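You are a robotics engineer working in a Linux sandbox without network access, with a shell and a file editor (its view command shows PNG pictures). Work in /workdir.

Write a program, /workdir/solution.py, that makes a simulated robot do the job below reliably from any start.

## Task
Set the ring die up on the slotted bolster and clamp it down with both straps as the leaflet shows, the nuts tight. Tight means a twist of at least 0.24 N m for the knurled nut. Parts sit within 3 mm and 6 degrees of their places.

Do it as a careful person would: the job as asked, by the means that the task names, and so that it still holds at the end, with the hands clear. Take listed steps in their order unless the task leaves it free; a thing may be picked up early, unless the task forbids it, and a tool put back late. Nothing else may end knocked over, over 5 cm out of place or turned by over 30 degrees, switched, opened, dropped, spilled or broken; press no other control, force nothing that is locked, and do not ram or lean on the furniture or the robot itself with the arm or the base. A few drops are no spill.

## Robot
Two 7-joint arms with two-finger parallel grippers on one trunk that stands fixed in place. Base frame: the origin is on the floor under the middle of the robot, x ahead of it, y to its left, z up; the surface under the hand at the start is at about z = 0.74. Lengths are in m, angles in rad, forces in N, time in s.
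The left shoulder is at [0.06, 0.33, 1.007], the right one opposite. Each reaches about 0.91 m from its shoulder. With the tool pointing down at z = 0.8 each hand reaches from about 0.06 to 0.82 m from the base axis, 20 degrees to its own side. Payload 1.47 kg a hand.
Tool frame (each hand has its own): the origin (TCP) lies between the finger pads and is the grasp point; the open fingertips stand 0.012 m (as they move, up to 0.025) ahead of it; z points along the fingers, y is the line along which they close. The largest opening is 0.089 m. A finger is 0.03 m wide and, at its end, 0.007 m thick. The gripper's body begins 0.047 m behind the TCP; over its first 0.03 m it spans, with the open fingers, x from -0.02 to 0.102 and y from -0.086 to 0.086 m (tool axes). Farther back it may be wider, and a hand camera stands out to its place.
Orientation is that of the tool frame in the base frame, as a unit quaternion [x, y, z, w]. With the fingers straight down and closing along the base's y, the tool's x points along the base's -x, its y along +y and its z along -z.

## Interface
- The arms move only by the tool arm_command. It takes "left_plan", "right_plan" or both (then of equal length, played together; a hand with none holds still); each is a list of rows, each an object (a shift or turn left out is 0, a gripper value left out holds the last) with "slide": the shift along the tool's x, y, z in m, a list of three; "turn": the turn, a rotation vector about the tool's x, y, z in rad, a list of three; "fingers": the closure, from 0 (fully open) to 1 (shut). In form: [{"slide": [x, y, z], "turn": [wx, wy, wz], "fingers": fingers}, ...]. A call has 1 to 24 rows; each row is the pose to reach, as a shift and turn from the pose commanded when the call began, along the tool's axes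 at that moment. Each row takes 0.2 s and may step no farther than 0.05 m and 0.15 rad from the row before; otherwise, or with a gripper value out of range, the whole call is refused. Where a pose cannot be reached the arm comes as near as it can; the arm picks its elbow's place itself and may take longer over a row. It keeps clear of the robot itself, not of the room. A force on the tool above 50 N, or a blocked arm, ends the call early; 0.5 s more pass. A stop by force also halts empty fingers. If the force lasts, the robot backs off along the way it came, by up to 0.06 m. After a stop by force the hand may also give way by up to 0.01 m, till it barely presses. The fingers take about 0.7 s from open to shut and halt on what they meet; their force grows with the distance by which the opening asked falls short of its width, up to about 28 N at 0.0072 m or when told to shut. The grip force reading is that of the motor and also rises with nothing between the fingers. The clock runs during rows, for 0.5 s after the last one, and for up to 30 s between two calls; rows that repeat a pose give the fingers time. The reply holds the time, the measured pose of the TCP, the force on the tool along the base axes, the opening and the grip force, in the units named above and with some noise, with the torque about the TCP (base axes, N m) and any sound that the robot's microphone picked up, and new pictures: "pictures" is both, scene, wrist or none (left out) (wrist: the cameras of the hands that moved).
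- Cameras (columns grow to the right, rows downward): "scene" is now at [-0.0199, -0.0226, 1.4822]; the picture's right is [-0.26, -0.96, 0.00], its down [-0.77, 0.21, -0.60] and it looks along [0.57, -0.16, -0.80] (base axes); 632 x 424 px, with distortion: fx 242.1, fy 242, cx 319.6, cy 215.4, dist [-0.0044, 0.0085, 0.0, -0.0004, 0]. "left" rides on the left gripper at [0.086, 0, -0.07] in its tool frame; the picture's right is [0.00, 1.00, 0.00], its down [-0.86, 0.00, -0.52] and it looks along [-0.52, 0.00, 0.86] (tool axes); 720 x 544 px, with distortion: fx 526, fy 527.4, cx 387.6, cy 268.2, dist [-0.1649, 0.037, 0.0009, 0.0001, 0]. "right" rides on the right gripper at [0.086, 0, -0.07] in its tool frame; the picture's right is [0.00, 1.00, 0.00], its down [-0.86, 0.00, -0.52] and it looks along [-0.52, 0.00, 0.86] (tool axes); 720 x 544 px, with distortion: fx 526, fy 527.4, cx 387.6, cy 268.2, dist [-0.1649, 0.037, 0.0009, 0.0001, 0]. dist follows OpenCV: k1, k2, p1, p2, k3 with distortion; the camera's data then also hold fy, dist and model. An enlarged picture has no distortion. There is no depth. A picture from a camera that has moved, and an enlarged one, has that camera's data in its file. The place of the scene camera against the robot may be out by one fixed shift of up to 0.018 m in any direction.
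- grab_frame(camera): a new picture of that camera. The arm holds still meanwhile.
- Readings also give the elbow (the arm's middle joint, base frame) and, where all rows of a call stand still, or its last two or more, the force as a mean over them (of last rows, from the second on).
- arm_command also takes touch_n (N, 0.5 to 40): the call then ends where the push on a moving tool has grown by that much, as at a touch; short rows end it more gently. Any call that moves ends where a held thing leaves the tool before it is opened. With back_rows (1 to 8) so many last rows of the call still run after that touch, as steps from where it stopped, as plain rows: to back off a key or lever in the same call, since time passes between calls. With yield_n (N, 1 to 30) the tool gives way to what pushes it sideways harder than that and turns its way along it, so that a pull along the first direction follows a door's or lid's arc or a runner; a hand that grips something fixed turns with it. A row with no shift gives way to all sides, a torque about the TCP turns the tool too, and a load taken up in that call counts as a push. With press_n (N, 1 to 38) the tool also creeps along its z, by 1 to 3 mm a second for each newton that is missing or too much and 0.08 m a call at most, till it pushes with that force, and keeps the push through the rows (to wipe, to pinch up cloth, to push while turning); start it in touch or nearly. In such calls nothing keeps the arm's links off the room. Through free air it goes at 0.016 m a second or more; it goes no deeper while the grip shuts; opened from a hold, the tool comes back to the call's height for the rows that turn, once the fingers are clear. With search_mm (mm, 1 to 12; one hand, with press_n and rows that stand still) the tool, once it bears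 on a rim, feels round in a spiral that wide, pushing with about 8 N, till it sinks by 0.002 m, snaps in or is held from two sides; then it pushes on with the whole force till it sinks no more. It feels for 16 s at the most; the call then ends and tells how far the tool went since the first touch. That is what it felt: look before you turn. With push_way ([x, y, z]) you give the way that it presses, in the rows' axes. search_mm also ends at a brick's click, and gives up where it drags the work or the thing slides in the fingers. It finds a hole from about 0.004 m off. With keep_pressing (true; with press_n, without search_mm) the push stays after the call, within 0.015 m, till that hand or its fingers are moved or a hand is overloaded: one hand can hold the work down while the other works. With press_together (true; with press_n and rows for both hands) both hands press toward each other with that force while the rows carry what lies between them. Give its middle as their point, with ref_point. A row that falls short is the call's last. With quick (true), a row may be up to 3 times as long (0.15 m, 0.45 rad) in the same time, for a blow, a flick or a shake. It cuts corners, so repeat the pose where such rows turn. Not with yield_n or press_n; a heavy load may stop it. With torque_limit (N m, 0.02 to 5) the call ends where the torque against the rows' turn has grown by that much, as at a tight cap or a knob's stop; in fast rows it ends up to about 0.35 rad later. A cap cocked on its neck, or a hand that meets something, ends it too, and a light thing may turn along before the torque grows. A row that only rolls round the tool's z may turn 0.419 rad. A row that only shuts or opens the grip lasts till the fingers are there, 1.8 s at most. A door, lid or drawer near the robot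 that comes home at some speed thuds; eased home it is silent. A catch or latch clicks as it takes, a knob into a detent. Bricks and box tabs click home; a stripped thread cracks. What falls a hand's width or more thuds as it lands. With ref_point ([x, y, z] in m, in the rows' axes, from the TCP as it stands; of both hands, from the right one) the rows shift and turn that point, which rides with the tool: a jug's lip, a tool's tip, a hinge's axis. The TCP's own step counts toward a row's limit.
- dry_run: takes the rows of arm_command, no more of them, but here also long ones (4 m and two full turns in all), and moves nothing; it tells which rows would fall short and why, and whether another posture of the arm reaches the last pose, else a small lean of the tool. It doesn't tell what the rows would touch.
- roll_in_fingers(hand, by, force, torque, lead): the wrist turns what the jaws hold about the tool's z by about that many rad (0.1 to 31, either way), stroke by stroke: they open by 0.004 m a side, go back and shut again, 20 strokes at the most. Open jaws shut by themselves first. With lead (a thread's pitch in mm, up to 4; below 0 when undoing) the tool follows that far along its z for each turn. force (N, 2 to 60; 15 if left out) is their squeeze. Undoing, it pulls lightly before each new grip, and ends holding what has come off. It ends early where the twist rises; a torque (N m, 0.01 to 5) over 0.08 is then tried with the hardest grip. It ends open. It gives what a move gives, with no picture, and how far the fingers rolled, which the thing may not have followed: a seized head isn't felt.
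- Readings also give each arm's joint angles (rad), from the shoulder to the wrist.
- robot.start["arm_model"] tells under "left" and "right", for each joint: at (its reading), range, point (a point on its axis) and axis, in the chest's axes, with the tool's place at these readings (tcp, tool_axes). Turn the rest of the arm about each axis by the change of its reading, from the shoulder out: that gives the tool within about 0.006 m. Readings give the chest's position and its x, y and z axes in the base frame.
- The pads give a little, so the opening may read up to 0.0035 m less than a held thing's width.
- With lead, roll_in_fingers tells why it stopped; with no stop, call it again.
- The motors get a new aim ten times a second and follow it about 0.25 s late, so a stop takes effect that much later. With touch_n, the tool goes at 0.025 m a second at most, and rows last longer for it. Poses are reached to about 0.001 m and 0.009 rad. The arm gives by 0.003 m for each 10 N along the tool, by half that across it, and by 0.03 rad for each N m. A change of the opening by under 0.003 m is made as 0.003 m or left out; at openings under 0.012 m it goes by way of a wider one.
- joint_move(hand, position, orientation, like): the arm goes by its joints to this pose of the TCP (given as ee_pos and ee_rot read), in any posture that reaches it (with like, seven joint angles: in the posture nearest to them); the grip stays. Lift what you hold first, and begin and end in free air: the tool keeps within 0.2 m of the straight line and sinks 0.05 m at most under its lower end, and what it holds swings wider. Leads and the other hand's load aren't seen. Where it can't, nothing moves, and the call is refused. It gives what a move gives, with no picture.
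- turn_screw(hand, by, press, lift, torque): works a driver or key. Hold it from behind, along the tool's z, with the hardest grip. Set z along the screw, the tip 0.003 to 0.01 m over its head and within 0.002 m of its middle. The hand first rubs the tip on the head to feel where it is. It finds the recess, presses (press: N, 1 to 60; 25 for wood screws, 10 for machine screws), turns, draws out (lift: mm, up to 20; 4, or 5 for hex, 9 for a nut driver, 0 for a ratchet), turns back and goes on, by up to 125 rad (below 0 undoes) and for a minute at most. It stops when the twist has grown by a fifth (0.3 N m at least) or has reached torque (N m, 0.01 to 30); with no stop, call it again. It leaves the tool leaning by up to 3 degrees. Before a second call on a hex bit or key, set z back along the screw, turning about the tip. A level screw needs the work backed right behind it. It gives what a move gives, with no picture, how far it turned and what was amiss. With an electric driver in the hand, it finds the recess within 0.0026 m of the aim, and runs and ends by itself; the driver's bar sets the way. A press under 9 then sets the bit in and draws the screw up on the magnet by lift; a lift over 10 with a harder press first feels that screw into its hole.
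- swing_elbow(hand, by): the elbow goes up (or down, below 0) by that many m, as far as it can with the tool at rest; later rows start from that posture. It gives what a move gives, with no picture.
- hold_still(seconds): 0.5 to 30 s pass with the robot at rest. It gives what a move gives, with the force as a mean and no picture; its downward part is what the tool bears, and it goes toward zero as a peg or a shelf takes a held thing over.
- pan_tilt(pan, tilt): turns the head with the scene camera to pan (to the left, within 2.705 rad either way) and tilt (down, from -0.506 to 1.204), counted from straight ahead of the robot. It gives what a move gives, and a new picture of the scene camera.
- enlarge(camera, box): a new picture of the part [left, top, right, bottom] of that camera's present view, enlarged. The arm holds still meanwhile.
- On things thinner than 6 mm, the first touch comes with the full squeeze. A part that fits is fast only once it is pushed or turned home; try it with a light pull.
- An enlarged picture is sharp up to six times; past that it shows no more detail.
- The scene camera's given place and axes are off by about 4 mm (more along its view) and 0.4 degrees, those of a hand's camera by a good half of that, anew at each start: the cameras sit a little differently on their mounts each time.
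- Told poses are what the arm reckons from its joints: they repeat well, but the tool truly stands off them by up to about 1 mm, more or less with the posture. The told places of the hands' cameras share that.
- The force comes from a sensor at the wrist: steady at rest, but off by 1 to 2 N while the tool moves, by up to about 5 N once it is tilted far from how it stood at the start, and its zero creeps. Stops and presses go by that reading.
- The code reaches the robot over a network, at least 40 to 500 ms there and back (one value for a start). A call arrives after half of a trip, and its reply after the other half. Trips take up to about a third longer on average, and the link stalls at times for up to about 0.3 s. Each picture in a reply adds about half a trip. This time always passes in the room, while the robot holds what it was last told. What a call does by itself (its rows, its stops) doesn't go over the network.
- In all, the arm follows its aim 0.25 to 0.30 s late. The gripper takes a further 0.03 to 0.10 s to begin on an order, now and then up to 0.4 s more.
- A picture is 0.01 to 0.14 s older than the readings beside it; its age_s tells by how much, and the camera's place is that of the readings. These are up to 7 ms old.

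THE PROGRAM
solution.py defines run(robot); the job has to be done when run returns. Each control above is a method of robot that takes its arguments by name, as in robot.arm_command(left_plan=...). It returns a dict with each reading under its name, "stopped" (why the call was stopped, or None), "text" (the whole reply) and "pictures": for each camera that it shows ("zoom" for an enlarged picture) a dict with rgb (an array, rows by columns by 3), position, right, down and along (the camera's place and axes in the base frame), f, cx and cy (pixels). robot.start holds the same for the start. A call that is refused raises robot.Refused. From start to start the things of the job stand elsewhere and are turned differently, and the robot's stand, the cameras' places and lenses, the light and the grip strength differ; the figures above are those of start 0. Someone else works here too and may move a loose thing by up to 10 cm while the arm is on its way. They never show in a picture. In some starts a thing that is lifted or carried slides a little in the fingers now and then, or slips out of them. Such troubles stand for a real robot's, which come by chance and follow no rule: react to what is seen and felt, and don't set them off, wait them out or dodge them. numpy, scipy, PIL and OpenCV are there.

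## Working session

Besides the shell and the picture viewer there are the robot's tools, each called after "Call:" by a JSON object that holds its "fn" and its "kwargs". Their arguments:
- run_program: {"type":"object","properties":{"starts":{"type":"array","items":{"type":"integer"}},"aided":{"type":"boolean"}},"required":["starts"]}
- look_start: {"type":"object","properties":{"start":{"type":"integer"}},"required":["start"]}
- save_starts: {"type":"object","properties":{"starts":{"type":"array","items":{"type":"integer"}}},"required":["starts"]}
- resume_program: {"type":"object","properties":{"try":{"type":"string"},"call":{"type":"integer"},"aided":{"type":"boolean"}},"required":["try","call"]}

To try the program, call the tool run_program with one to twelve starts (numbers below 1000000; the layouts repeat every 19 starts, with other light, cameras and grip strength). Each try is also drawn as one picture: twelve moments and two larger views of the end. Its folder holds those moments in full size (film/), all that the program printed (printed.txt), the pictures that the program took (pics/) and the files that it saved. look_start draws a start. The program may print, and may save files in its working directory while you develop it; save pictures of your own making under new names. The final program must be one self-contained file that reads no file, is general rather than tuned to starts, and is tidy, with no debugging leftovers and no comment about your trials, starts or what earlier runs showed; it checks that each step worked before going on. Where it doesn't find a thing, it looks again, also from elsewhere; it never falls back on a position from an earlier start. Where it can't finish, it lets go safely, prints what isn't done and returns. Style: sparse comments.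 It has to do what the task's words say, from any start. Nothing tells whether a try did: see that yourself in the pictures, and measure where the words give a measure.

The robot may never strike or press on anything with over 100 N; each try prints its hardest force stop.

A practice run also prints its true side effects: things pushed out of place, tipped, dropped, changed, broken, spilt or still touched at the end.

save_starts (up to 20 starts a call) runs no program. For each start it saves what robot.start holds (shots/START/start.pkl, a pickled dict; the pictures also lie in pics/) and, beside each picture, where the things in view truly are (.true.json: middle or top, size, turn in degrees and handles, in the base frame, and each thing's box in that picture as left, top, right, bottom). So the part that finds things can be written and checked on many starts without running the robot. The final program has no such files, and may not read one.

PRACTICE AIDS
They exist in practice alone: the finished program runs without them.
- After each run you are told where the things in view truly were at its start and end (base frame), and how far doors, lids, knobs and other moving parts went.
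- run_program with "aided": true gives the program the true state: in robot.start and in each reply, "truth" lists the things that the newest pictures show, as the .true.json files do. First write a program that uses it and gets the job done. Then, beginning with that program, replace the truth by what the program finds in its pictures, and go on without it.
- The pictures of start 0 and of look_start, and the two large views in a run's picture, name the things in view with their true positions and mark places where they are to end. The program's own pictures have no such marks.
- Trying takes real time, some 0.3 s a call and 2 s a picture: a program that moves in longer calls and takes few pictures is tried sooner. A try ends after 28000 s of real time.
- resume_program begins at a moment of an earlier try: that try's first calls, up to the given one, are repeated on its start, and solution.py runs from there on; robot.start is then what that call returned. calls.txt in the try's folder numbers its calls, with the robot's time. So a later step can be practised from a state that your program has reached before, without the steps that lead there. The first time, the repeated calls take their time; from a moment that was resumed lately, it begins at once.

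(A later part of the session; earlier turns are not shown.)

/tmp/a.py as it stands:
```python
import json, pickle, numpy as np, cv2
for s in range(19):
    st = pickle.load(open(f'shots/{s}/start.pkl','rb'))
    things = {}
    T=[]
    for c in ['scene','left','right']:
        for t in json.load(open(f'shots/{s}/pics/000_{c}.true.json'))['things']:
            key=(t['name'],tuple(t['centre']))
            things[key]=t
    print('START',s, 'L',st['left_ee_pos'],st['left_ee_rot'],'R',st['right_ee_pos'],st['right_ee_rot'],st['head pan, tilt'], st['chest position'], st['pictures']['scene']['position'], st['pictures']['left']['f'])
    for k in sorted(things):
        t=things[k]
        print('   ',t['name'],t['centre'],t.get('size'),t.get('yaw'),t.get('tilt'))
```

```bash
cd /workdir; python3 - <<'EOF'
import pickle
for s in range(19):
    st = pickle.load(open(f'shots/{s}/start.pkl','rb'))
    print(s, list(st.keys()), {k:v['rgb'].shape for k,v in st['pictures'].items()})
EOF
sed -i "s/st\['head pan, tilt'\]/st.get('head pan, tilt')/; s/st\['chest position'\]/st.get('chest position')/" /tmp/a.py; python3 /tmp/a.py > /tmp/layouts.txt; grep -E "START|bolster" /tmp/layouts.txt
```

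```text
0 ['stopped', 'text', 'time', 'left_ee_pos', 'left_ee_rot', 'left_force', 'left_moment', 'left_finger_gap', 'left_finger_force', 'left_joint angles', 'left_elbow', 'right_ee_pos', 'right_ee_rot', 'right_force', 'right_moment', 'right_finger_gap', 'right_finger_force', 'right_joint angles', 'right_elbow', 'chest position', 'chest axes', 'head pan, tilt', 'pictures', 'arm_model'] {'scene': (424, 632, 3), 'right': (544, 720, 3), 'left': (544, 720, 3)}
1 ['stopped', 'text', 'time', 'left_ee_pos', 'left_ee_rot', 'left_force', 'left_moment', 'left_finger_gap', 'left_finger_force', 'left_joint angles', 'left_elbow', 'right_ee_pos', 'right_ee_rot', 'right_force', 'right_moment', 'right_finger_gap', 'right_finger_force', 'right_joint angles', 'right_elbow', 'chest position', 'chest axes', 'pictures', 'arm_model'] {'scene': (424, 632, 3), 'right': (544, 720, 3), 'left': (544, 720, 3)}
2 ['stopped', 'text', 'time', 'left_ee_pos', 'left_ee_rot', 'left_force', 'left_moment', 'left_finger_gap', 'left_finger_force', 'left_joint angles', 'left_elbow', 'right_ee_pos', 'right_ee_rot', 'right_force', 'right_moment', 'right_finger_gap', 'right_finger_force', 'right_joint angles', 'right_elbow', 'chest position', 'chest axes', 'pictures', 'arm_model'] {'scene': (424, 632, 3), 'right': (544, 720, 3), 'left': (544, 720, 3)}
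3 ['stopped', 'text', 'time', 'left_ee_pos', 'left_ee_rot', 'left_force', 'left_moment', 'left_finger_gap', 'left_finger_force', 'left_joint angles', 'left_elbow', 'right_ee_pos', 'right_ee_rot', 'right_force', 'right_moment', 'right_finger_gap', 'right_finger_force', 'right_joint angles', 'right_elbow', 'chest position', 'chest axes', 'pictures', 'arm_model'] {'scene': (424, 632, 3), 'right': (544, 720, 3), 'left': (544, 720, 3)}
4 ['stopped', 'text', 'time', 'left_ee_pos', 'left_ee_rot', 'left_force', 'left_moment', 'left_finger_gap', 'left_finger_force', 'left_joint angles', 'left_elbow', 'right_ee_pos', 'right_ee_rot', 'right_force', 'right_moment', 'right_finger_gap', 'right_finger_force', 'right_joint angles', 'right_elbow', 'chest position', 'chest axes', 'pictures', 'arm_model'] {'scene': (424, 632, 3), 'right': (544, 720, 3), 'left': (544, 720, 3)}
5 ['stopped', 'text', 'time', 'left_ee_pos', 'left_ee_rot', 'left_force', 'left_moment', 'left_finger_gap', 'left_finger_force', 'left_joint angles', 'left_elbow', 'right_ee_pos', 'right_ee_rot', 'right_force', 'right_moment', 'right_finger_gap', 'right_finger_force', 'right_joint angles', 'right_elbow', 'chest position', 'chest axes', 'pictures', 'arm_model'] {'scene': (424, 632, 3), 'right': (544, 720, 3), 'left': (544, 720, 3)}
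6 ['stopped', 'text', 'time', 'left_ee_pos', 'left_ee_rot', 'left_force', 'left_moment', 'left_finger_gap', 'left_finger_force', 'left_joint angles', 'left_elbow', 'right_ee_pos', 'right_ee_rot', 'right_force', 'right_moment', 'right_finger_gap', 'right_finger_force', 'right_joint angles', 'right_elbow', 'chest position', 'chest axes', 'pictures', 'arm_model'] {'scene': (424, 632, 3), 'right': (544, 720, 3), 'left': (544, 720, 3)}
7 ['stopped', 'text', 'time', 'left_ee_pos', 'left_ee_rot', 'left_force', 'left_moment', 'left_finger_gap', 'left_finger_force', 'left_joint angles', 'left_elbow', 'right_ee_pos', 'right_ee_rot', 'right_force', 'right_moment', 'right_finger_gap', 'right_finger_force', 'right_joint angles', 'right_elbow', 'chest position', 'chest axes', 'head pan, tilt', 'pictures', 'arm_model'] {'scene': (424, 632, 3), 'right': (544, 720, 3), 'left': (544, 720, 3)}
8 ['stopped', 'text', 'time', 'left_ee_pos', 'left_ee_rot', 'left_force', 'left_moment', 'left_finger_gap', 'left_finger_force', 'left_joint angles', 'left_elbow', 'right_ee_pos', 'right_ee_rot', 'right_force', 'right_moment', 'right_finger_gap', 'right_finger_force', 'right_joint angles', 'right_elbow', 'chest position', 'chest axes', 'head pan, tilt', 'pictures', 'arm_model'] {'scene': (424, 632, 3), 'right': (544, 720, 3), 'left': (544, 720, 3)}
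9 ['stopped', 'text', 'time', 'left_ee_pos', 'left_ee_rot', 'left_force', 'left_moment', 'left_finger_gap', 'left_finger_force', 'left_joint angles', 'left_elbow', 'right_ee_pos', 'right_ee_rot', 'right_force', 'right_moment', 'right_finger_gap', 'right_finger_force', 'right_joint angles', 'right_elbow', 'chest position', 'chest axes', 'pictures', 'arm_model'] {'scene': (424, 632, 3), 'right': (544, 720, 3), 'left': (544, 720, 3)}
10 ['stopped', 'text', 'time', 'left_ee_pos', 'left_ee_rot', 'left_force', 'left_moment', 'left_finger_gap', 'left_finger_force', 'left_joint angles', 'left_elbow', 'right_ee_pos', 'right_ee_rot', 'right_force', 'right_moment', 'right_finger_gap', 'right_finger_force', 'right_joint angles', 'right_elbow', 'chest position', 'chest axes', 'pictures', 'arm_model'] {'scene': (424, 632, 3), 'right': (544, 720, 3), 'left': (544, 720, 3)}
11 ['stopped', 'text', 'time', 'left_ee_pos', 'left_ee_rot', 'left_force', 'left_moment', 'left_finger_gap', 'left_finger_force', 'left_joint angles', 'left_elbow', 'right_ee_pos', 'right_ee_rot', 'right_force', 'right_moment', 'right_finger_gap', 'right_finger_force', 'right_joint angles', 'right_elbow', 'chest position', 'chest axes', 'pictures', 'arm_model'] {'scene': (424, 632, 3), 'right': (544, 720, 3), 'left': (544, 720, 3)}
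12 ['stopped', 'text', 'time', 'left_ee_pos', 'left_ee_rot', 'left_force', 'left_moment', 'left_finger_gap', 'left_finger_force', 'left_joint angles', 'left_elbow', 'right_ee_pos', 'right_ee_rot', 'right_force', 'right_moment', 'right_finger_gap', 'right_finger_force', 'right_joint angles', 'right_elbow', 'chest position', 'chest axes', 'pictures', 'arm_model'] {'scene': (424, 632, 3), 'right': (544, 720, 3), 'left': (544, 720, 3)}
13 ['stopped', 'text', 'time', 'left_ee_pos', 'left_ee_rot', 'left_force', 'left_moment', 'left_finger_gap', 'left_finger_force', 'left_joint angles', 'left_elbow', 'right_ee_pos', 'right_ee_rot', 'right_force', 'right_moment', 'right_finger_gap', 'right_finger_force', 'right_joint angles', 'right_elbow', 'chest position', 'chest axes', 'head pan, tilt', 'pictures', 'arm_model'] {'scene': (424, 632, 3), 'right': (544, 720, 3), 'left': (544, 720, 3)}
14 ['stopped', 'text', 'time', 'left_ee_pos', 'left_ee_rot', 'left_force', 'left_moment', 'left_finger_gap', 'left_finger_force', 'left_joint angles', 'left_elbow', 'right_ee_pos', 'right_ee_rot', 'right_force', 'right_moment', 'right_finger_gap', 'right_finger_force', 'right_joint angles', 'right_elbow', 'chest position', 'chest axes', 'head pan, tilt', 'pictures', 'arm_model'] {'scene': (424, 632, 3), 'right': (544, 720, 3), 'left': (544, 720, 3)}
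15 ['stopped', 'text', 'time', 'left_ee_pos', 'left_ee_rot', 'left_force', 'left_moment', 'left_finger_gap', 'left_finger_force', 'left_joint angles', 'left_elbow', 'right_ee_pos', 'right_ee_rot', 'right_force', 'right_moment', 'right_finger_gap', 'right_finger_force', 'right_joint angles', 'right_elbow', 'chest position', 'chest axes', 'pictures', 'arm_model'] {'scene': (424, 632, 3), 'right': (544, 720, 3), 'left': (544, 720, 3)}
16 ['stopped', 'text', 'time', 'left_ee_pos', 'left_ee_rot', 'left_force', 'left_moment', 'left_finger_gap', 'left_finger_force', 'left_joint angles', 'left_elbow', 'right_ee_pos', 'right_ee_rot', 'right_force', 'right_moment', 'right_finger_gap', 'right_finger_force', 'right_joint angles', 'right_elbow', 'chest position', 'chest axes', 'pictures', 'arm_model'] {'scene': (424, 632, 3), 'right': (544, 720, 3), 'left': (544, 720, 3)}
17 ['stopped', 'text', 'time', 'left_ee_pos', 'left_ee_rot', 'left_force', 'left_moment', 'left_finger_gap', 'left_finger_force', 'left_joint angles', 'left_elbow', 'right_ee_pos', 'right_ee_rot', 'right_force', 'right_moment', 'right_finger_gap', 'right_finger_force', 'right_joint angles', 'right_elbow', 'chest position', 'chest axes', 'pictures', 'arm_model'] {'scene': (424, 632, 3), 'right': (544, 720, 3), 'left': (544, 720, 3)}
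18 ['stopped', 'text', 'time', 'left_ee_pos', 'left_ee_rot', 'left_force', 'left_moment', 'left_finger_gap', 'left_finger_force', 'left_joint angles', 'left_elbow', 'right_ee_pos', 'right_ee_rot', 'right_force', 'right_moment', 'right_finger_gap', 'right_finger_force', 'right_joint angles', 'right_elbow', 'chest position', 'chest axes', 'pictures', 'arm_model'] {'scene': (424, 632, 3), 'right': (544, 720, 3), 'left': (544, 720, 3)}
START 0 L [0.5063, 0.0081, 1.029] [0.0, 1.0, 0.0, 0.0] R [0.4335, -0.4719, 1.0706] [0.0, 1.0, -0.001, 0.0] [-0.267, 0.932] [0.0001, -0.0001, 1.007] [-0.0199 -0.0226  1.4822] 526.0
    slotted bolster [0.589, -0.16, 0.76] [0.252, 0.11, 0.04] -90.0 0
START 1 L [0.4619, -0.0262, 1.054] [-0.001, 1.0, 0.0, -0.001] R [0.3263, -0.4475, 1.0475] [0.0, 1.0, 0.0, 0.001] None [-0.0002, -0.0001, 1.007] [-0.6966  2.5019  1.8514] 526.0
    slotted bolster [0.539, -0.16, 0.76] [0.252, 0.11, 0.04] -90.0 0
START 2 L [0.3868, 0.0619, 1.0663] [-0.001, 1.0, -0.001, 0.0] R [0.401, -0.2314, 1.0624] [0.0, 1.0, 0.0, 0.0] None [-0.0, 0.0, 1.0071] [-1.1429  2.7347  2.1755] 526.0
    slotted bolster [0.589, -0.11, 0.76] [0.252, 0.11, 0.04] -90.0 0
START 3 L [0.4589, -0.0601, 1.0136] [-0.001, 1.0, 0.0, 0.0] R [0.3894, -0.4374, 1.0549] [-0.001, 1.0, 0.001, 0.0] None [-0.0001, 0.0001, 1.007] [-0.9054  3.4466  1.6421] 526.0
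    slotted bolster [0.539, -0.21, 0.76] [0.252, 0.11, 0.04] -90.0 0
START 4 L [0.4628, 0.0005, 0.9918] [0.0, 1.0, 0.0, 0.0] R [0.4965, -0.4389, 1.0155] [-0.001, 1.0, -0.001, 0.0] None [-0.0, -0.0, 1.0069] [-0.6269  2.3285  2.133 ] 526.0
    slotted bolster [0.539, -0.21, 0.76] [0.252, 0.11, 0.04] -90.0 0
START 5 L [0.4474, 0.116, 0.9902] [0.001, 1.0, 0.0, -0.001] R [0.3868, -0.2544, 1.0935] [0.0, 1.0, -0.001, 0.001] None [0.0002, -0.0, 1.007] [-0.7239  2.0197  2.0554] 526.0
    slotted bolster [0.589, -0.11, 0.76] [0.252, 0.11, 0.04] -90.0 0
START 6 L [0.3897, 0.0401, 1.0938] [-0.002, 1.0, -0.001, -0.001] R [0.4436, -0.3607, 1.0535] [0.0, 1.0, 0.0, -0.001] None [-0.0001, 0.0, 1.0071] [-0.4003  2.6399  1.3388] 526.0
    slotted bolster [0.589, -0.21, 0.76] [0.252, 0.11, 0.04] -90.0 0
START 7 L [0.4572, -0.068, 0.9866] [0.0, 1.0, 0.0, -0.001] R [0.358, -0.4568, 1.0024] [-0.001, 1.0, 0.0, 0.0] [-0.195, 1.045] [-0.0002, -0.0, 1.0069] [-0.0271 -0.0149  1.473 ] 526.0
    slotted bolster [0.439, -0.16, 0.76] [0.252, 0.11, 0.04] -90.0 0
START 8 L [0.4622, 0.0204, 1.0815] [0.0, 1.0, 0.0, 0.0] R [0.4714, -0.4163, 1.0907] [0.0, 1.0, 0.0, 0.0] [-0.161, 0.927] [0.0, 0.0, 1.0071] [-0.0175 -0.0138  1.4827] 526.0
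    slotted bolster [0.589, -0.16, 0.76] [0.252, 0.11, 0.04] -90.0 0
START 9 L [0.4445, 0.1298, 1.0405] [0.0, 1.0, 0.0, -0.001] R [0.5048, -0.4084, 0.9846] [0.0, 1.0, 0.0, 0.0] None [0.0, -0.0001, 1.007] [ 0.0577 -0.8319  2.2745] 526.0
    slotted bolster [0.589, -0.11, 0.76] [0.252, 0.11, 0.04] -90.0 0
START 10 L [0.5085, 0.08, 1.0801] [0.0, 1.0, 0.0, 0.001] R [0.4212, -0.2777, 1.0494] [0.0, 1.0, -0.001, -0.001] None [-0.0002, -0.0001, 1.0071] [-1.4353 -0.5738  2.2573] 526.0
    slotted bolster [0.489, -0.11, 0.76] [0.252, 0.11, 0.04] -90.0 0
START 11 L [0.3822, 0.086, 1.0683] [-0.001, 1.0, 0.0, 0.0] R [0.3776, -0.2673, 1.0897] [-0.001, 1.0, 0.0, 0.0] None [0.0, -0.0, 1.0071] [ 0.0769 -0.7254  2.2991] 526.0
    slotted bolster [0.589, -0.11, 0.76] [0.252, 0.11, 0.04] -90.0 0
START 12 L [0.4896, 0.0226, 1.0494] [-0.001, 1.0, 0.0, 0.0] R [0.4831, -0.434, 1.0409] [-0.001, 1.0, 0.0, 0.0] None [-0.0001, 0.0001, 1.0069] [-0.3541  2.5185  1.9938] 526.0
    slotted bolster [0.489, -0.11, 0.76] [0.252, 0.11, 0.04] -90.0 0
START 13 L [0.3877, -0.0552, 1.0871] [0.0, 1.0, 0.0, 0.0] R [0.3802, -0.5159, 1.0815] [-0.001, 1.0, 0.0, 0.001] [-0.379, 0.969] [-0.0002, 0.0001, 1.0071] [-0.0253 -0.0304  1.4792] 526.0
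    slotted bolster [0.489, -0.21, 0.76] [0.252, 0.11, 0.04] -90.0 0
START 14 L [0.3786, 0.0992, 1.0691] [0.0, 1.0, 0.0, 0.0] R [0.4446, -0.3312, 1.0579] [-0.001, 1.0, 0.0, 0.0] [-0.216, 0.951] [-0.0, -0.0001, 1.007] [-0.0201 -0.0179  1.4805] 526.0
    slotted bolster [0.539, -0.11, 0.76] [0.252, 0.11, 0.04] -90.0 0
START 15 L [0.4626, 0.0214, 1.082] [-0.001, 1.0, -0.001, 0.001] R [0.4415, -0.3585, 1.0462] [0.0, 1.0, 0.0, 0.0] None [0.0, -0.0002, 1.007] [-1.3723  2.5473  1.3263] 526.0
    slotted bolster [0.489, -0.11, 0.76] [0.252, 0.11, 0.04] -90.0 0
START 16 L [0.3896, 0.0421, 1.0511] [-0.001, 1.0, -0.001, 0.001] R [0.4572, -0.4484, 1.0158] [0.0, 1.0, 0.001, -0.001] None [0.0002, -0.0001, 1.007] [-2.5377  3.4157  2.1309] 526.0
    slotted bolster [0.489, -0.11, 0.76] [0.252, 0.11, 0.04] -90.0 0
START 17 L [0.4628, -0.0152, 1.0163] [-0.001, 1.0, 0.0, 0.0] R [0.4372, -0.4111, 1.0439] [0.004, 1.0, 0.0, 0.001] None [0.0001, -0.0, 1.007] [-1.5026  1.9907  1.5775] 526.0
    slotted bolster [0.489, -0.11, 0.76] [0.252, 0.11, 0.04] -90.0 0
START 18 L [0.3867, 0.0608, 1.0935] [0.0, 1.0, -0.001, 0.0] R [0.47, -0.3086, 1.0339] [0.0, 1.0, 0.001, -0.001] None [-0.0002, 0.0001, 1.0071] [-0.697   2.3297  2.256 ] 526.0
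    slotted bolster [0.589, -0.11, 0.76] [0.252, 0.11, 0.04] -90.0 0
```

View /workdir/dbg/scenes_a.png

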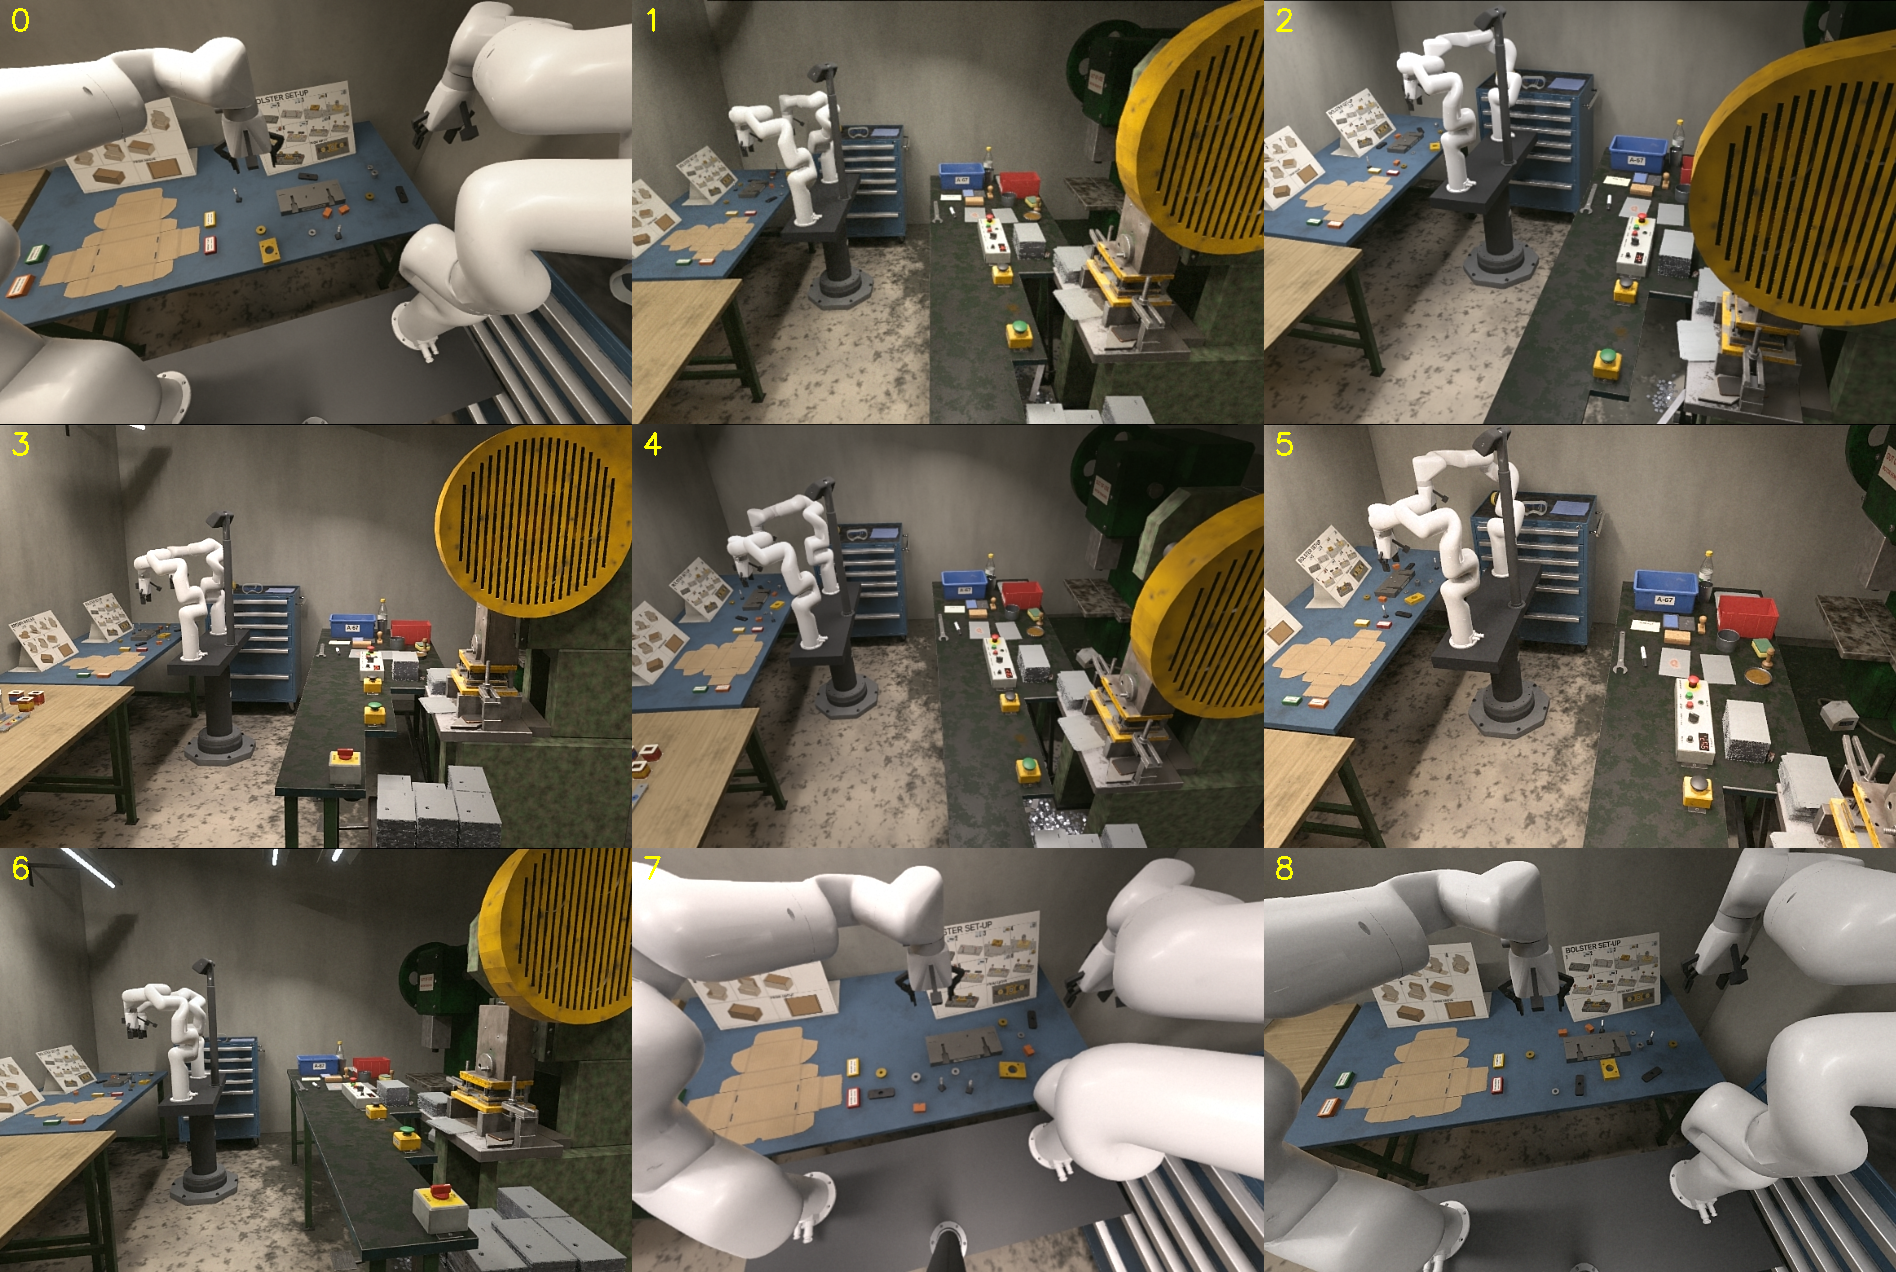

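View /workdir/dbg/scenes_b.png

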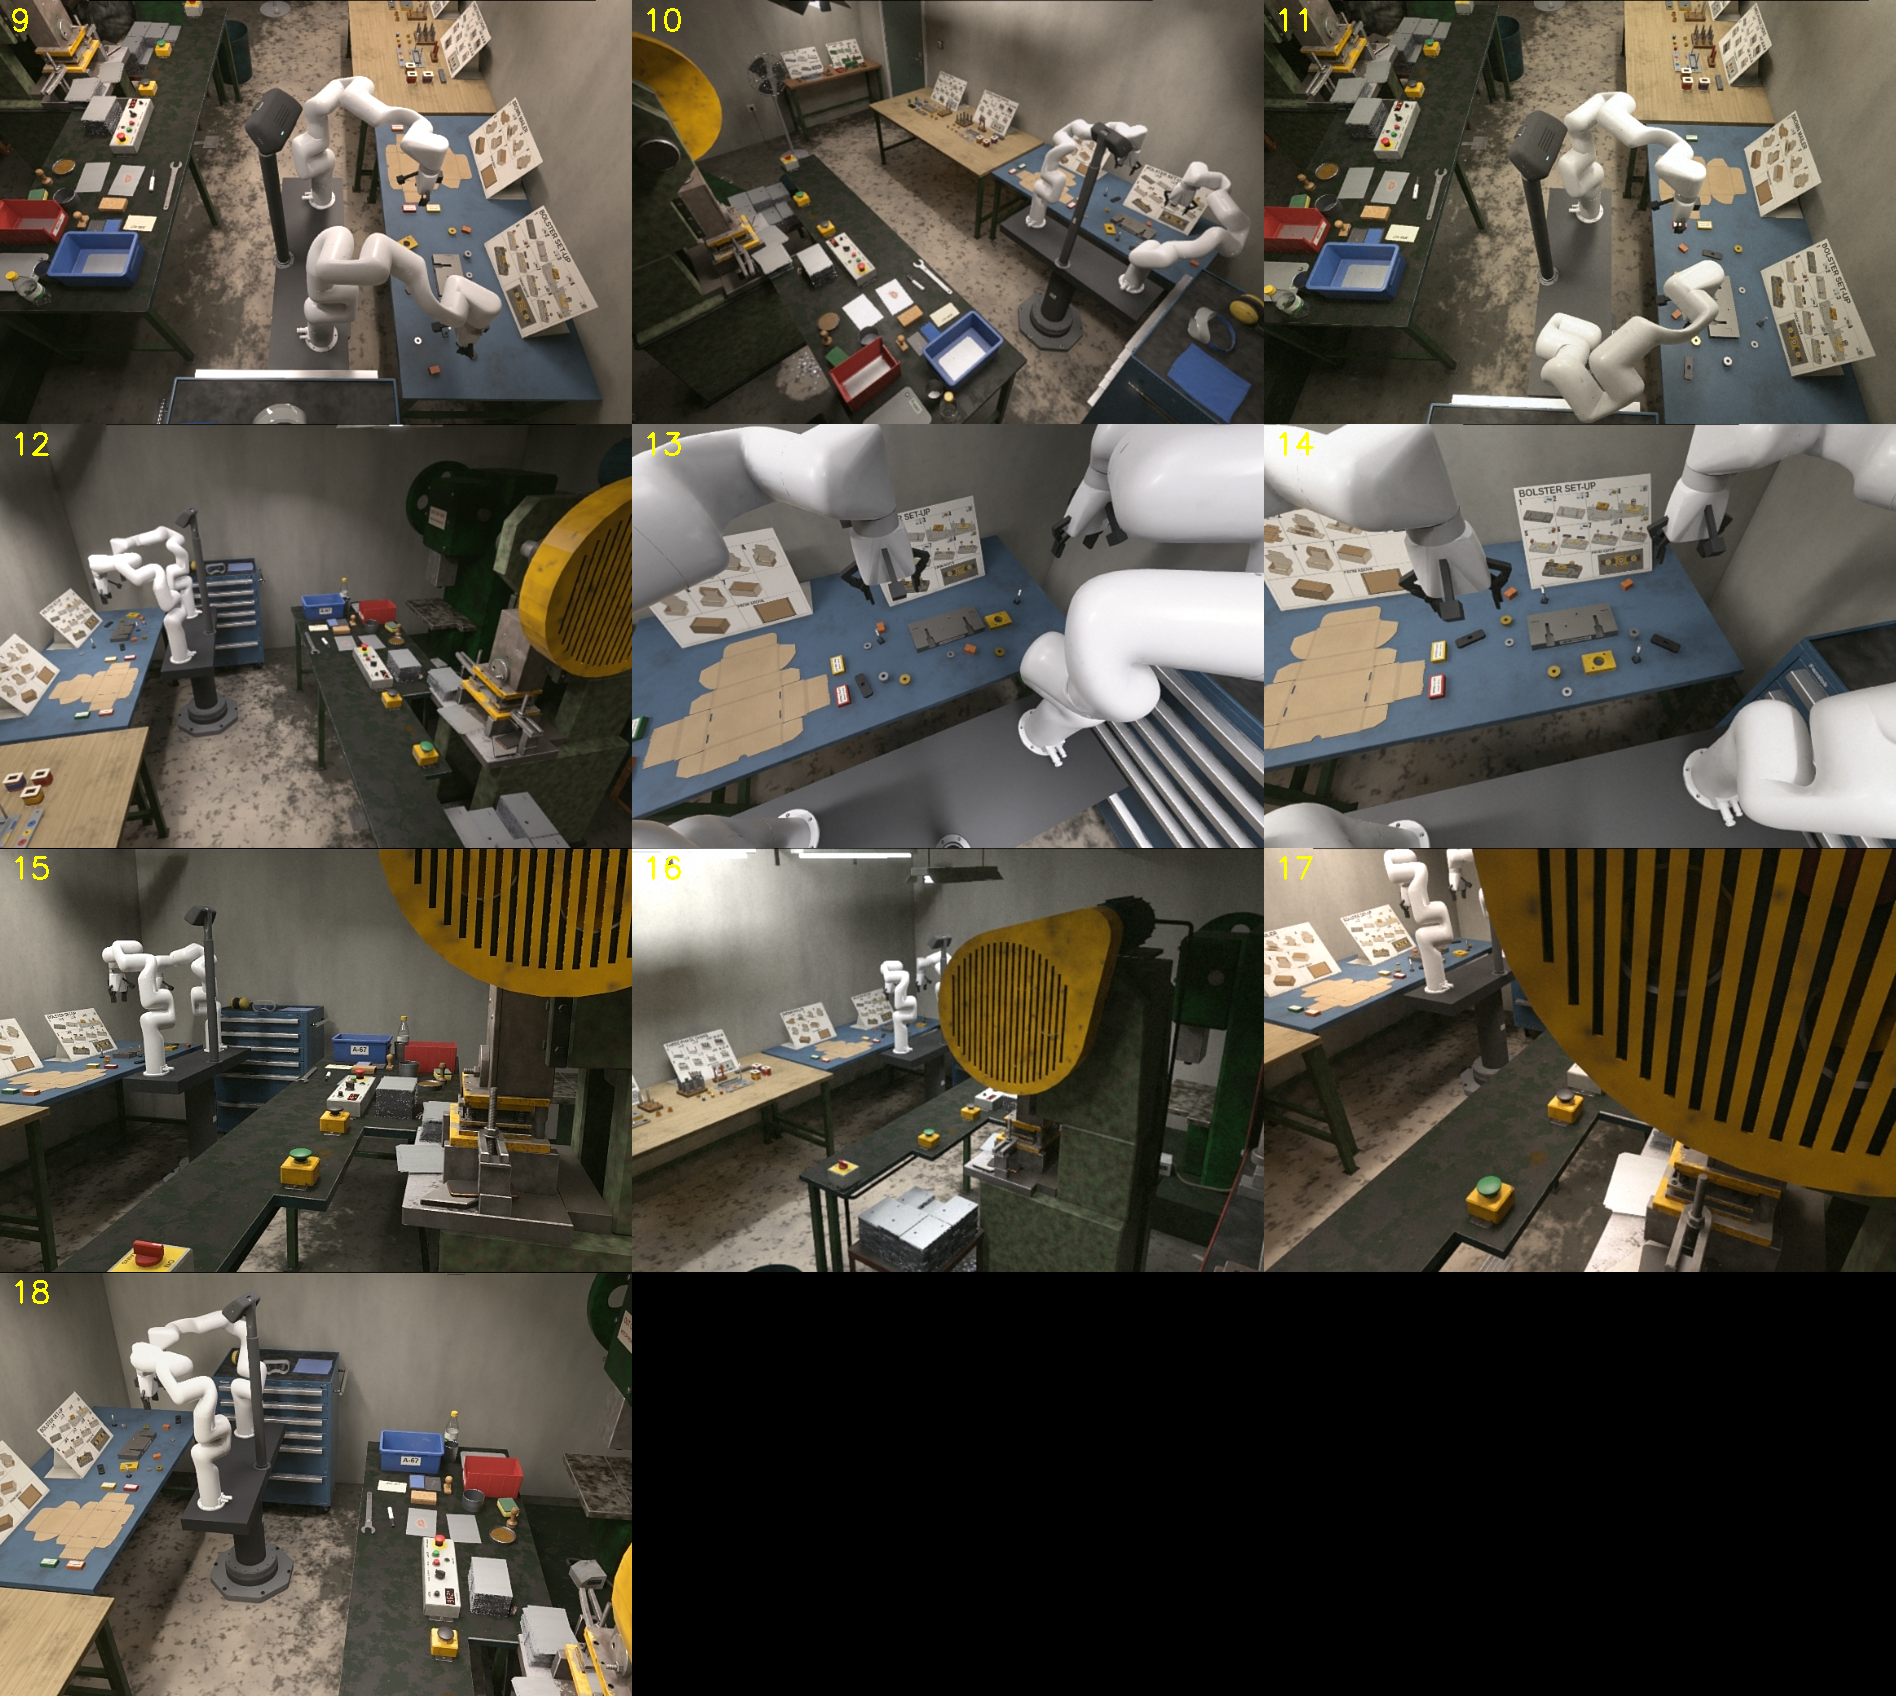

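```bash
cd /workdir; cat > /tmp/c.py <<'EOF'
import json, pickle, numpy as np, cv2, collections
ims=[]
allp=collections.defaultdict(list)
for s in range(19):
    things = {}
    for c in ['scene','left','right']:
        for t in json.load(open(f'shots/{s}/pics/000_{c}.true.json'))['things']:
            things[(t['name'],tuple(t['centre']))]=t
    im=np.full((330,480,3),255,np.uint8)
    P=lambda p:(int((0.3-p[1])*480),int((0.85-p[0])*480))
    for x in np.arange(0.2,0.85,0.1): cv2.line(im,P((x,0.3)),P((x,-0.7)),(225,225,225))
    for y in np.arange(-0.7,0.35,0.1): cv2.line(im,P((0.2,y)),P((0.85,y)),(225,225,225))
    cnt=collections.Counter()
    for t in things.values():
        if 'size' not in t: continue
        cnt[t['name']]+=1
        allp[t['name']].append(t['centre']+t['size']+[t.get('tilt',0)])
        a=np.radians(t.get('yaw',0)); R=np.array([[np.cos(a),-np.sin(a)],[np.sin(a),np.cos(a)]])
        pts=[P(np.array(t['centre'][:2])+R@(np.array(c)*np.array(t['size'][:2])/2)) for c in [(1,1),(1,-1),(-1,-1),(-1,1)]]
        col={'die holder':(0,180,220),'ring die':(255,0,255),'tee bolt':(255,0,0),'heel block':(0,80,255),'clamp strap':(0,0,0),'thick washer':(150,150,150),'knurled nut':(0,160,0),'slotted bolster':(90,90,90)}.get(t['name'],(0,0,150))
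        cv2.polylines(im,[np.array(pts)],True,col,2)
    cv2.putText(im,str(s),(10,30),0,1,(0,0,255),2)
    cv2.rectangle(im,(0,0),(479,329),(0,0,0))
    ims.append(im)
    print(s,dict(cnt))
ims.append(ims[0]*0)
cv2.imwrite('dbg/layouts.png',np.vstack([np.hstack(ims[i*4:i*4+4]) for i in range(5)]))
for k,v in allp.items():
    v=np.array(v); print(k,len(v),v.min(0),v.max(0))
EOF
python3 /tmp/c.py; python3 - <<'EOF'
import pickle
for s in range(19):
    st = pickle.load(open(f'/workdir/shots/{s}/start.pkl','rb'))
    p=st['pictures']['right']
    print(s,{k:v for k,v in p.items() if k in('f','fy','cx','cy','dist','model')}, st['arm_model']['left']['point'][0], st['right_joint angles'], st['left_joint angles'])
EOF
```

```text
0 {'die holder': 1, 'ring die': 1, 'tee bolt': 2, 'heel block': 2, 'clamp strap': 2, 'thick washer': 2, 'knurled nut': 2, 'slotted bolster': 1, 'clip carton': 1, 'tag carton': 1}
1 {'die holder': 1, 'ring die': 1, 'tee bolt': 2, 'heel block': 2, 'clamp strap': 2, 'thick washer': 1, 'knurled nut': 2, 'slotted bolster': 1, 'clip carton': 1, 'tag carton': 1, 'ear defenders': 1, 'leaflet': 1}
2 {'die holder': 1, 'ring die': 1, 'tee bolt': 2, 'heel block': 2, 'clamp strap': 2, 'thick washer': 2, 'knurled nut': 2, 'slotted bolster': 1, 'clip carton': 1, 'tag carton': 1}
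3 {'die holder': 1, 'ring die': 1, 'tee bolt': 2, 'heel block': 2, 'clamp strap': 2, 'thick washer': 1, 'knurled nut': 2, 'slotted bolster': 1, 'clip carton': 1, 'tag carton': 1, 'leaflet': 1}
4 {'die holder': 1, 'ring die': 1, 'tee bolt': 2, 'heel block': 2, 'clamp strap': 2, 'thick washer': 2, 'knurled nut': 1, 'clip carton': 1, 'tag carton': 1, 'slotted bolster': 1}
5 {'die holder': 1, 'ring die': 1, 'tee bolt': 2, 'heel block': 2, 'clamp strap': 2, 'thick washer': 2, 'knurled nut': 2, 'clip carton': 1, 'tag carton': 1, 'slotted bolster': 1}
6 {'die holder': 1, 'ring die': 1, 'tee bolt': 2, 'heel block': 2, 'clamp strap': 2, 'thick washer': 2, 'knurled nut': 2, 'slotted bolster': 1, 'clip carton': 1, 'tag carton': 1}
7 {'die holder': 1, 'ring die': 1, 'tee bolt': 2, 'heel block': 2, 'clamp strap': 2, 'thick washer': 2, 'knurled nut': 2, 'slotted bolster': 1, 'leaflet': 1, 'tag carton': 1, 'clip carton': 1}
8 {'die holder': 1, 'ring die': 1, 'tee bolt': 2, 'heel block': 2, 'clamp strap': 2, 'thick washer': 2, 'knurled nut': 2, 'clip carton': 1, 'slotted bolster': 1, 'tag carton': 1}
9 {'die holder': 1, 'ring die': 1, 'tee bolt': 2, 'heel block': 2, 'clamp strap': 2, 'thick washer': 2, 'knurled nut': 2, 'clip carton': 1, 'tag carton': 1, 'slotted bolster': 1}
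10 {'die holder': 1, 'ring die': 1, 'tee bolt': 2, 'heel block': 2, 'clamp strap': 2, 'thick washer': 1, 'knurled nut': 2, 'slotted bolster': 1, 'tag carton': 1, 'clip carton': 1, 'leaflet': 1}
11 {'die holder': 1, 'ring die': 1, 'tee bolt': 2, 'heel block': 2, 'clamp strap': 2, 'thick washer': 2, 'knurled nut': 2, 'clip carton': 1, 'tag carton': 1, 'slotted bolster': 1}
12 {'die holder': 1, 'ring die': 1, 'tee bolt': 2, 'heel block': 2, 'clamp strap': 2, 'thick washer': 2, 'knurled nut': 1, 'slotted bolster': 1, 'tag carton': 1, 'clip carton': 1, 'leaflet': 1}
13 {'die holder': 1, 'ring die': 1, 'tee bolt': 2, 'heel block': 2, 'clamp strap': 2, 'thick washer': 2, 'knurled nut': 2, 'slotted bolster': 1, 'clip carton': 1, 'tag carton': 1}
14 {'die holder': 1, 'ring die': 1, 'tee bolt': 2, 'heel block': 2, 'clamp strap': 2, 'thick washer': 2, 'knurled nut': 2, 'clip carton': 1, 'slotted bolster': 1, 'tag carton': 1}
15 {'die holder': 1, 'ring die': 1, 'tee bolt': 2, 'heel block': 2, 'clamp strap': 2, 'thick washer': 1, 'knurled nut': 2, 'slotted bolster': 1, 'leaflet': 1, 'tag carton': 1, 'clip carton': 1}
16 {'die holder': 1, 'ring die': 1, 'tee bolt': 2, 'heel block': 2, 'clamp strap': 2, 'thick washer': 2, 'knurled nut': 2, 'slotted bolster': 1, 'clip carton': 1, 'tag carton': 1}
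17 {'die holder': 1, 'tee bolt': 2, 'heel block': 2, 'clamp strap': 2, 'thick washer': 2, 'knurled nut': 2, 'slotted bolster': 1, 'leaflet': 1, 'tag carton': 1, 'clip carton': 1}
18 {'die holder': 1, 'ring die': 1, 'tee bolt': 2, 'heel block': 2, 'clamp strap': 2, 'thick washer': 2, 'knurled nut': 2, 'slotted bolster': 1, 'clip carton': 1, 'tag carton': 1}
die holder 19 [ 0.312 -0.45   0.749  0.084  0.056  0.018  0.   ] [0.551 0.094 0.749 0.084 0.056 0.018 0.   ]
ring die 18 [ 0.309 -0.453  0.754  0.03   0.03   0.028  0.   ] [0.746 0.059 0.754 0.03  0.03  0.028 0.   ]
tee bolt 38 [ 0.273 -0.53   0.776  0.022  0.022  0.072  0.   ] [0.815 0.223 0.776 0.022 0.022 0.072 0.   ]
heel block 38 [ 0.243 -0.493  0.75   0.024  0.036  0.021  0.   ] [0.731 0.156 0.75  0.024 0.036 0.021 0.   ]
clamp strap 38 [ 0.296 -0.558  0.746  0.084  0.03   0.012  0.   ] [0.72  0.186 0.746 0.084 0.03  0.012 0.   ]
thick washer 34 [ 0.333 -0.499  0.744  0.026  0.026  0.008  0.   ] [0.702 0.207 0.744 0.026 0.026 0.008 0.   ]
knurled nut 36 [ 0.292 -0.543  0.749  0.034  0.034  0.018  0.   ] [0.707 0.208 0.749 0.034 0.034 0.018 0.   ]
slotted bolster 19 [ 0.439 -0.21   0.76   0.252  0.11   0.04   0.   ] [ 0.589 -0.11   0.76   0.252  0.11   0.04   0.   ]
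clip carton 19 [0.318 0.17  0.749 0.062 0.036 0.018 0.   ] [0.468 0.27  0.749 0.062 0.036 0.018 0.   ]
tag carton 19 [0.428 0.17  0.749 0.062 0.036 0.018 0.   ] [0.578 0.27  0.749 0.062 0.036 0.018 0.   ]
ear defenders 1 [ 0.1   -0.85   1.001  0.126  0.191  0.082  0.   ] [ 0.1   -0.85   1.001  0.126  0.191  0.082  0.   ]
leaflet 7 [ 0.699 -0.289  0.873  0.42   0.193  0.265  0.   ] [ 0.821 -0.018  0.873  0.42   0.193  0.265  0.   ]
0 {'f': 526.0, 'cx': 387.6, 'cy': 268.2, 'fy': 527.4, 'dist': array([-1.649e-01,  3.700e-02,  9.000e-04,  1.000e-04,  0.000e+00]), 'model': 'radial'} [0.06, 0.33, 0.0] [-1.121, -0.347, 0.632, 2.019, 0.204, 1.41, 2.59] [0.316, 0.264, 0.363, 1.548, -0.096, 1.347, -2.452]
1 {'f': 526.0, 'cx': 387.6, 'cy': 268.2, 'fy': 527.4, 'dist': array([-1.649e-01,  3.700e-02,  9.000e-04,  1.000e-04,  0.000e+00]), 'model': 'radial'} [0.06, 0.33, 0.0] [-1.042, -0.74, 0.44, 2.368, 0.295, 1.468, 2.402] [0.456, 0.213, 0.309, 1.539, -0.063, 1.401, -2.372]
2 {'f': 526.0, 'cx': 387.6, 'cy': 268.2, 'fy': 527.4, 'dist': array([-1.649e-01,  3.700e-02,  9.000e-04,  1.000e-04,  0.000e+00]), 'model': 'radial'} [0.06, 0.33, 0.0] [1.335, -0.66, -0.766, 2.152, -0.44, 1.504, -2.426] [0.646, -0.192, 0.037, 1.962, 0.009, 1.37, -2.461]
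3 {'f': 526.0, 'cx': 387.6, 'cy': 268.2, 'fy': 527.4, 'dist': array([-1.649e-01,  3.700e-02,  9.000e-04,  1.000e-04,  0.000e+00]), 'model': 'radial'} [0.06, 0.33, 0.0] [-1.098, -0.571, 0.595, 2.208, 0.312, 1.431, 2.515] [0.585, 0.284, 0.225, 1.553, -0.065, 1.311, -2.323]
4 {'f': 526.0, 'cx': 387.6, 'cy': 268.2, 'fy': 527.4, 'dist': array([-1.649e-01,  3.700e-02,  9.000e-04,  1.000e-04,  0.000e+00]), 'model': 'radial'} [0.06, 0.33, 0.0] [-0.977, -0.122, 0.696, 2.004, 0.082, 1.232, 2.827] [0.497, 0.157, 0.204, 1.782, -0.035, 1.206, -2.431]
5 {'f': 526.0, 'cx': 387.6, 'cy': 268.2, 'fy': 527.4, 'dist': array([-1.649e-01,  3.700e-02,  9.000e-04,  1.000e-04,  0.000e+00]), 'model': 'radial'} [0.06, 0.33, 0.0] [1.312, -0.73, -0.714, 2.105, -0.456, 1.625, -2.428] [0.468, -0.103, 0.035, 2.087, 0.005, 1.159, -2.642]
6 {'f': 526.0, 'cx': 387.6, 'cy': 268.2, 'fy': 527.4, 'dist': array([-1.649e-01,  3.700e-02,  9.000e-04,  1.000e-04,  0.000e+00]), 'model': 'radial'} [0.06, 0.33, 0.0] [-1.051, -0.485, 0.777, 2.101, 0.337, 1.408, 2.751] [0.742, -0.133, -0.019, 1.822, 0.0, 1.45, -2.414]
7 {'f': 526.0, 'cx': 387.6, 'cy': 268.2, 'fy': 527.4, 'dist': array([-1.649e-01,  3.700e-02,  9.000e-04,  1.000e-04,  0.000e+00]), 'model': 'radial'} [0.06, 0.33, 0.0] [-1.07, -0.627, 0.538, 2.414, 0.318, 1.299, 2.433] [0.588, 0.309, 0.234, 1.597, -0.073, 1.244, -2.307]
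8 {'f': 526.0, 'cx': 387.6, 'cy': 268.2, 'fy': 527.4, 'dist': array([-1.649e-01,  3.700e-02,  9.000e-04,  1.000e-04,  0.000e+00]), 'model': 'radial'} [0.06, 0.33, 0.0] [-1.023, -0.267, 0.702, 1.892, 0.171, 1.457, 2.784] [0.424, 0.105, 0.25, 1.592, -0.026, 1.449, -2.466]
9 {'f': 526.0, 'cx': 387.6, 'cy': 268.2, 'fy': 527.4, 'dist': array([-1.649e-01,  3.700e-02,  9.000e-04,  1.000e-04,  0.000e+00]), 'model': 'radial'} [0.06, 0.33, 0.0] [-1.525, -0.257, 1.255, 2.061, 0.264, 1.175, 2.756] [1.005, -0.175, -0.483, 1.995, -0.084, 1.304, -2.59]
10 {'f': 526.0, 'cx': 387.6, 'cy': 268.2, 'fy': 527.4, 'dist': array([-1.649e-01,  3.700e-02,  9.000e-04,  1.000e-04,  0.000e+00]), 'model': 'radial'} [0.06, 0.33, 0.0] [1.485, -0.834, -0.92, 2.138, -0.63, 1.59, -2.391] [0.124, 0.134, 0.422, 1.569, -0.056, 1.45, -2.592]
11 {'f': 526.0, 'cx': 387.6, 'cy': 268.2, 'fy': 527.4, 'dist': array([-1.649e-01,  3.700e-02,  9.000e-04,  1.000e-04,  0.000e+00]), 'model': 'radial'} [0.06, 0.33, 0.0] [1.283, -0.782, -0.696, 2.142, -0.469, 1.641, -2.431] [0.737, -0.255, -0.077, 2.014, -0.019, 1.381, -2.475]
12 {'f': 526.0, 'cx': 387.6, 'cy': 268.2, 'fy': 527.4, 'dist': array([-1.649e-01,  3.700e-02,  9.000e-04,  1.000e-04,  0.000e+00]), 'model': 'radial'} [0.06, 0.33, 0.0] [-1.059, -0.208, 0.745, 1.988, 0.145, 1.311, 2.779] [0.3, 0.182, 0.361, 1.595, -0.065, 1.377, -2.475]
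13 {'f': 526.0, 'cx': 387.6, 'cy': 268.2, 'fy': 527.4, 'dist': array([-1.649e-01,  3.700e-02,  9.000e-04,  1.000e-04,  0.000e+00]), 'model': 'radial'} [0.06, 0.33, 0.0] [-1.134, -0.426, 0.48, 2.073, 0.194, 1.45, 2.426] [0.791, 0.099, 0.08, 1.58, -0.007, 1.464, -2.271]
14 {'f': 526.0, 'cx': 387.6, 'cy': 268.2, 'fy': 527.4, 'dist': array([-1.649e-01,  3.700e-02,  9.000e-04,  1.000e-04,  0.000e+00]), 'model': 'radial'} [0.06, 0.33, 0.0] [1.079, -0.543, -0.841, 2.086, -0.398, 1.449, -2.777] [0.885, -0.297, -0.22, 2.046, -0.065, 1.388, -2.454]
15 {'f': 526.0, 'cx': 387.6, 'cy': 268.2, 'fy': 527.4, 'dist': array([-1.649e-01,  3.700e-02,  9.000e-04,  1.000e-04,  0.000e+00]), 'model': 'radial'} [0.06, 0.33, 0.0] [-1.185, -0.572, 0.866, 2.122, 0.429, 1.429, 2.67] [0.463, 0.103, 0.206, 1.592, -0.021, 1.449, -2.471]
16 {'f': 526.0, 'cx': 387.6, 'cy': 268.2, 'fy': 527.4, 'dist': array([-1.649e-01,  3.700e-02,  9.000e-04,  1.000e-04,  0.000e+00]), 'model': 'radial'} [0.06, 0.33, 0.0] [-1.328, -0.367, 0.906, 2.114, 0.3, 1.276, 2.595] [0.607, -0.145, 0.101, 1.957, 0.016, 1.328, -2.436]
17 {'f': 526.0, 'cx': 387.6, 'cy': 268.2, 'fy': 527.4, 'dist': array([-1.649e-01,  3.700e-02,  9.000e-04,  1.000e-04,  0.000e+00]), 'model': 'radial'} [0.06, 0.33, 0.0] [-1.187, -0.487, 0.787, 2.128, 0.346, 1.381, 2.621] [0.534, 0.183, 0.194, 1.677, -0.037, 1.285, -2.405]
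18 {'f': 526.0, 'cx': 387.6, 'cy': 268.2, 'fy': 527.4, 'dist': array([-1.649e-01,  3.700e-02,  9.000e-04,  1.000e-04,  0.000e+00]), 'model': 'radial'} [0.06, 0.33, 0.0] [1.175, -0.436, -0.942, 2.075, -0.356, 1.347, -2.78] [0.644, -0.185, 0.04, 1.876, 0.009, 1.449, -2.459]
```

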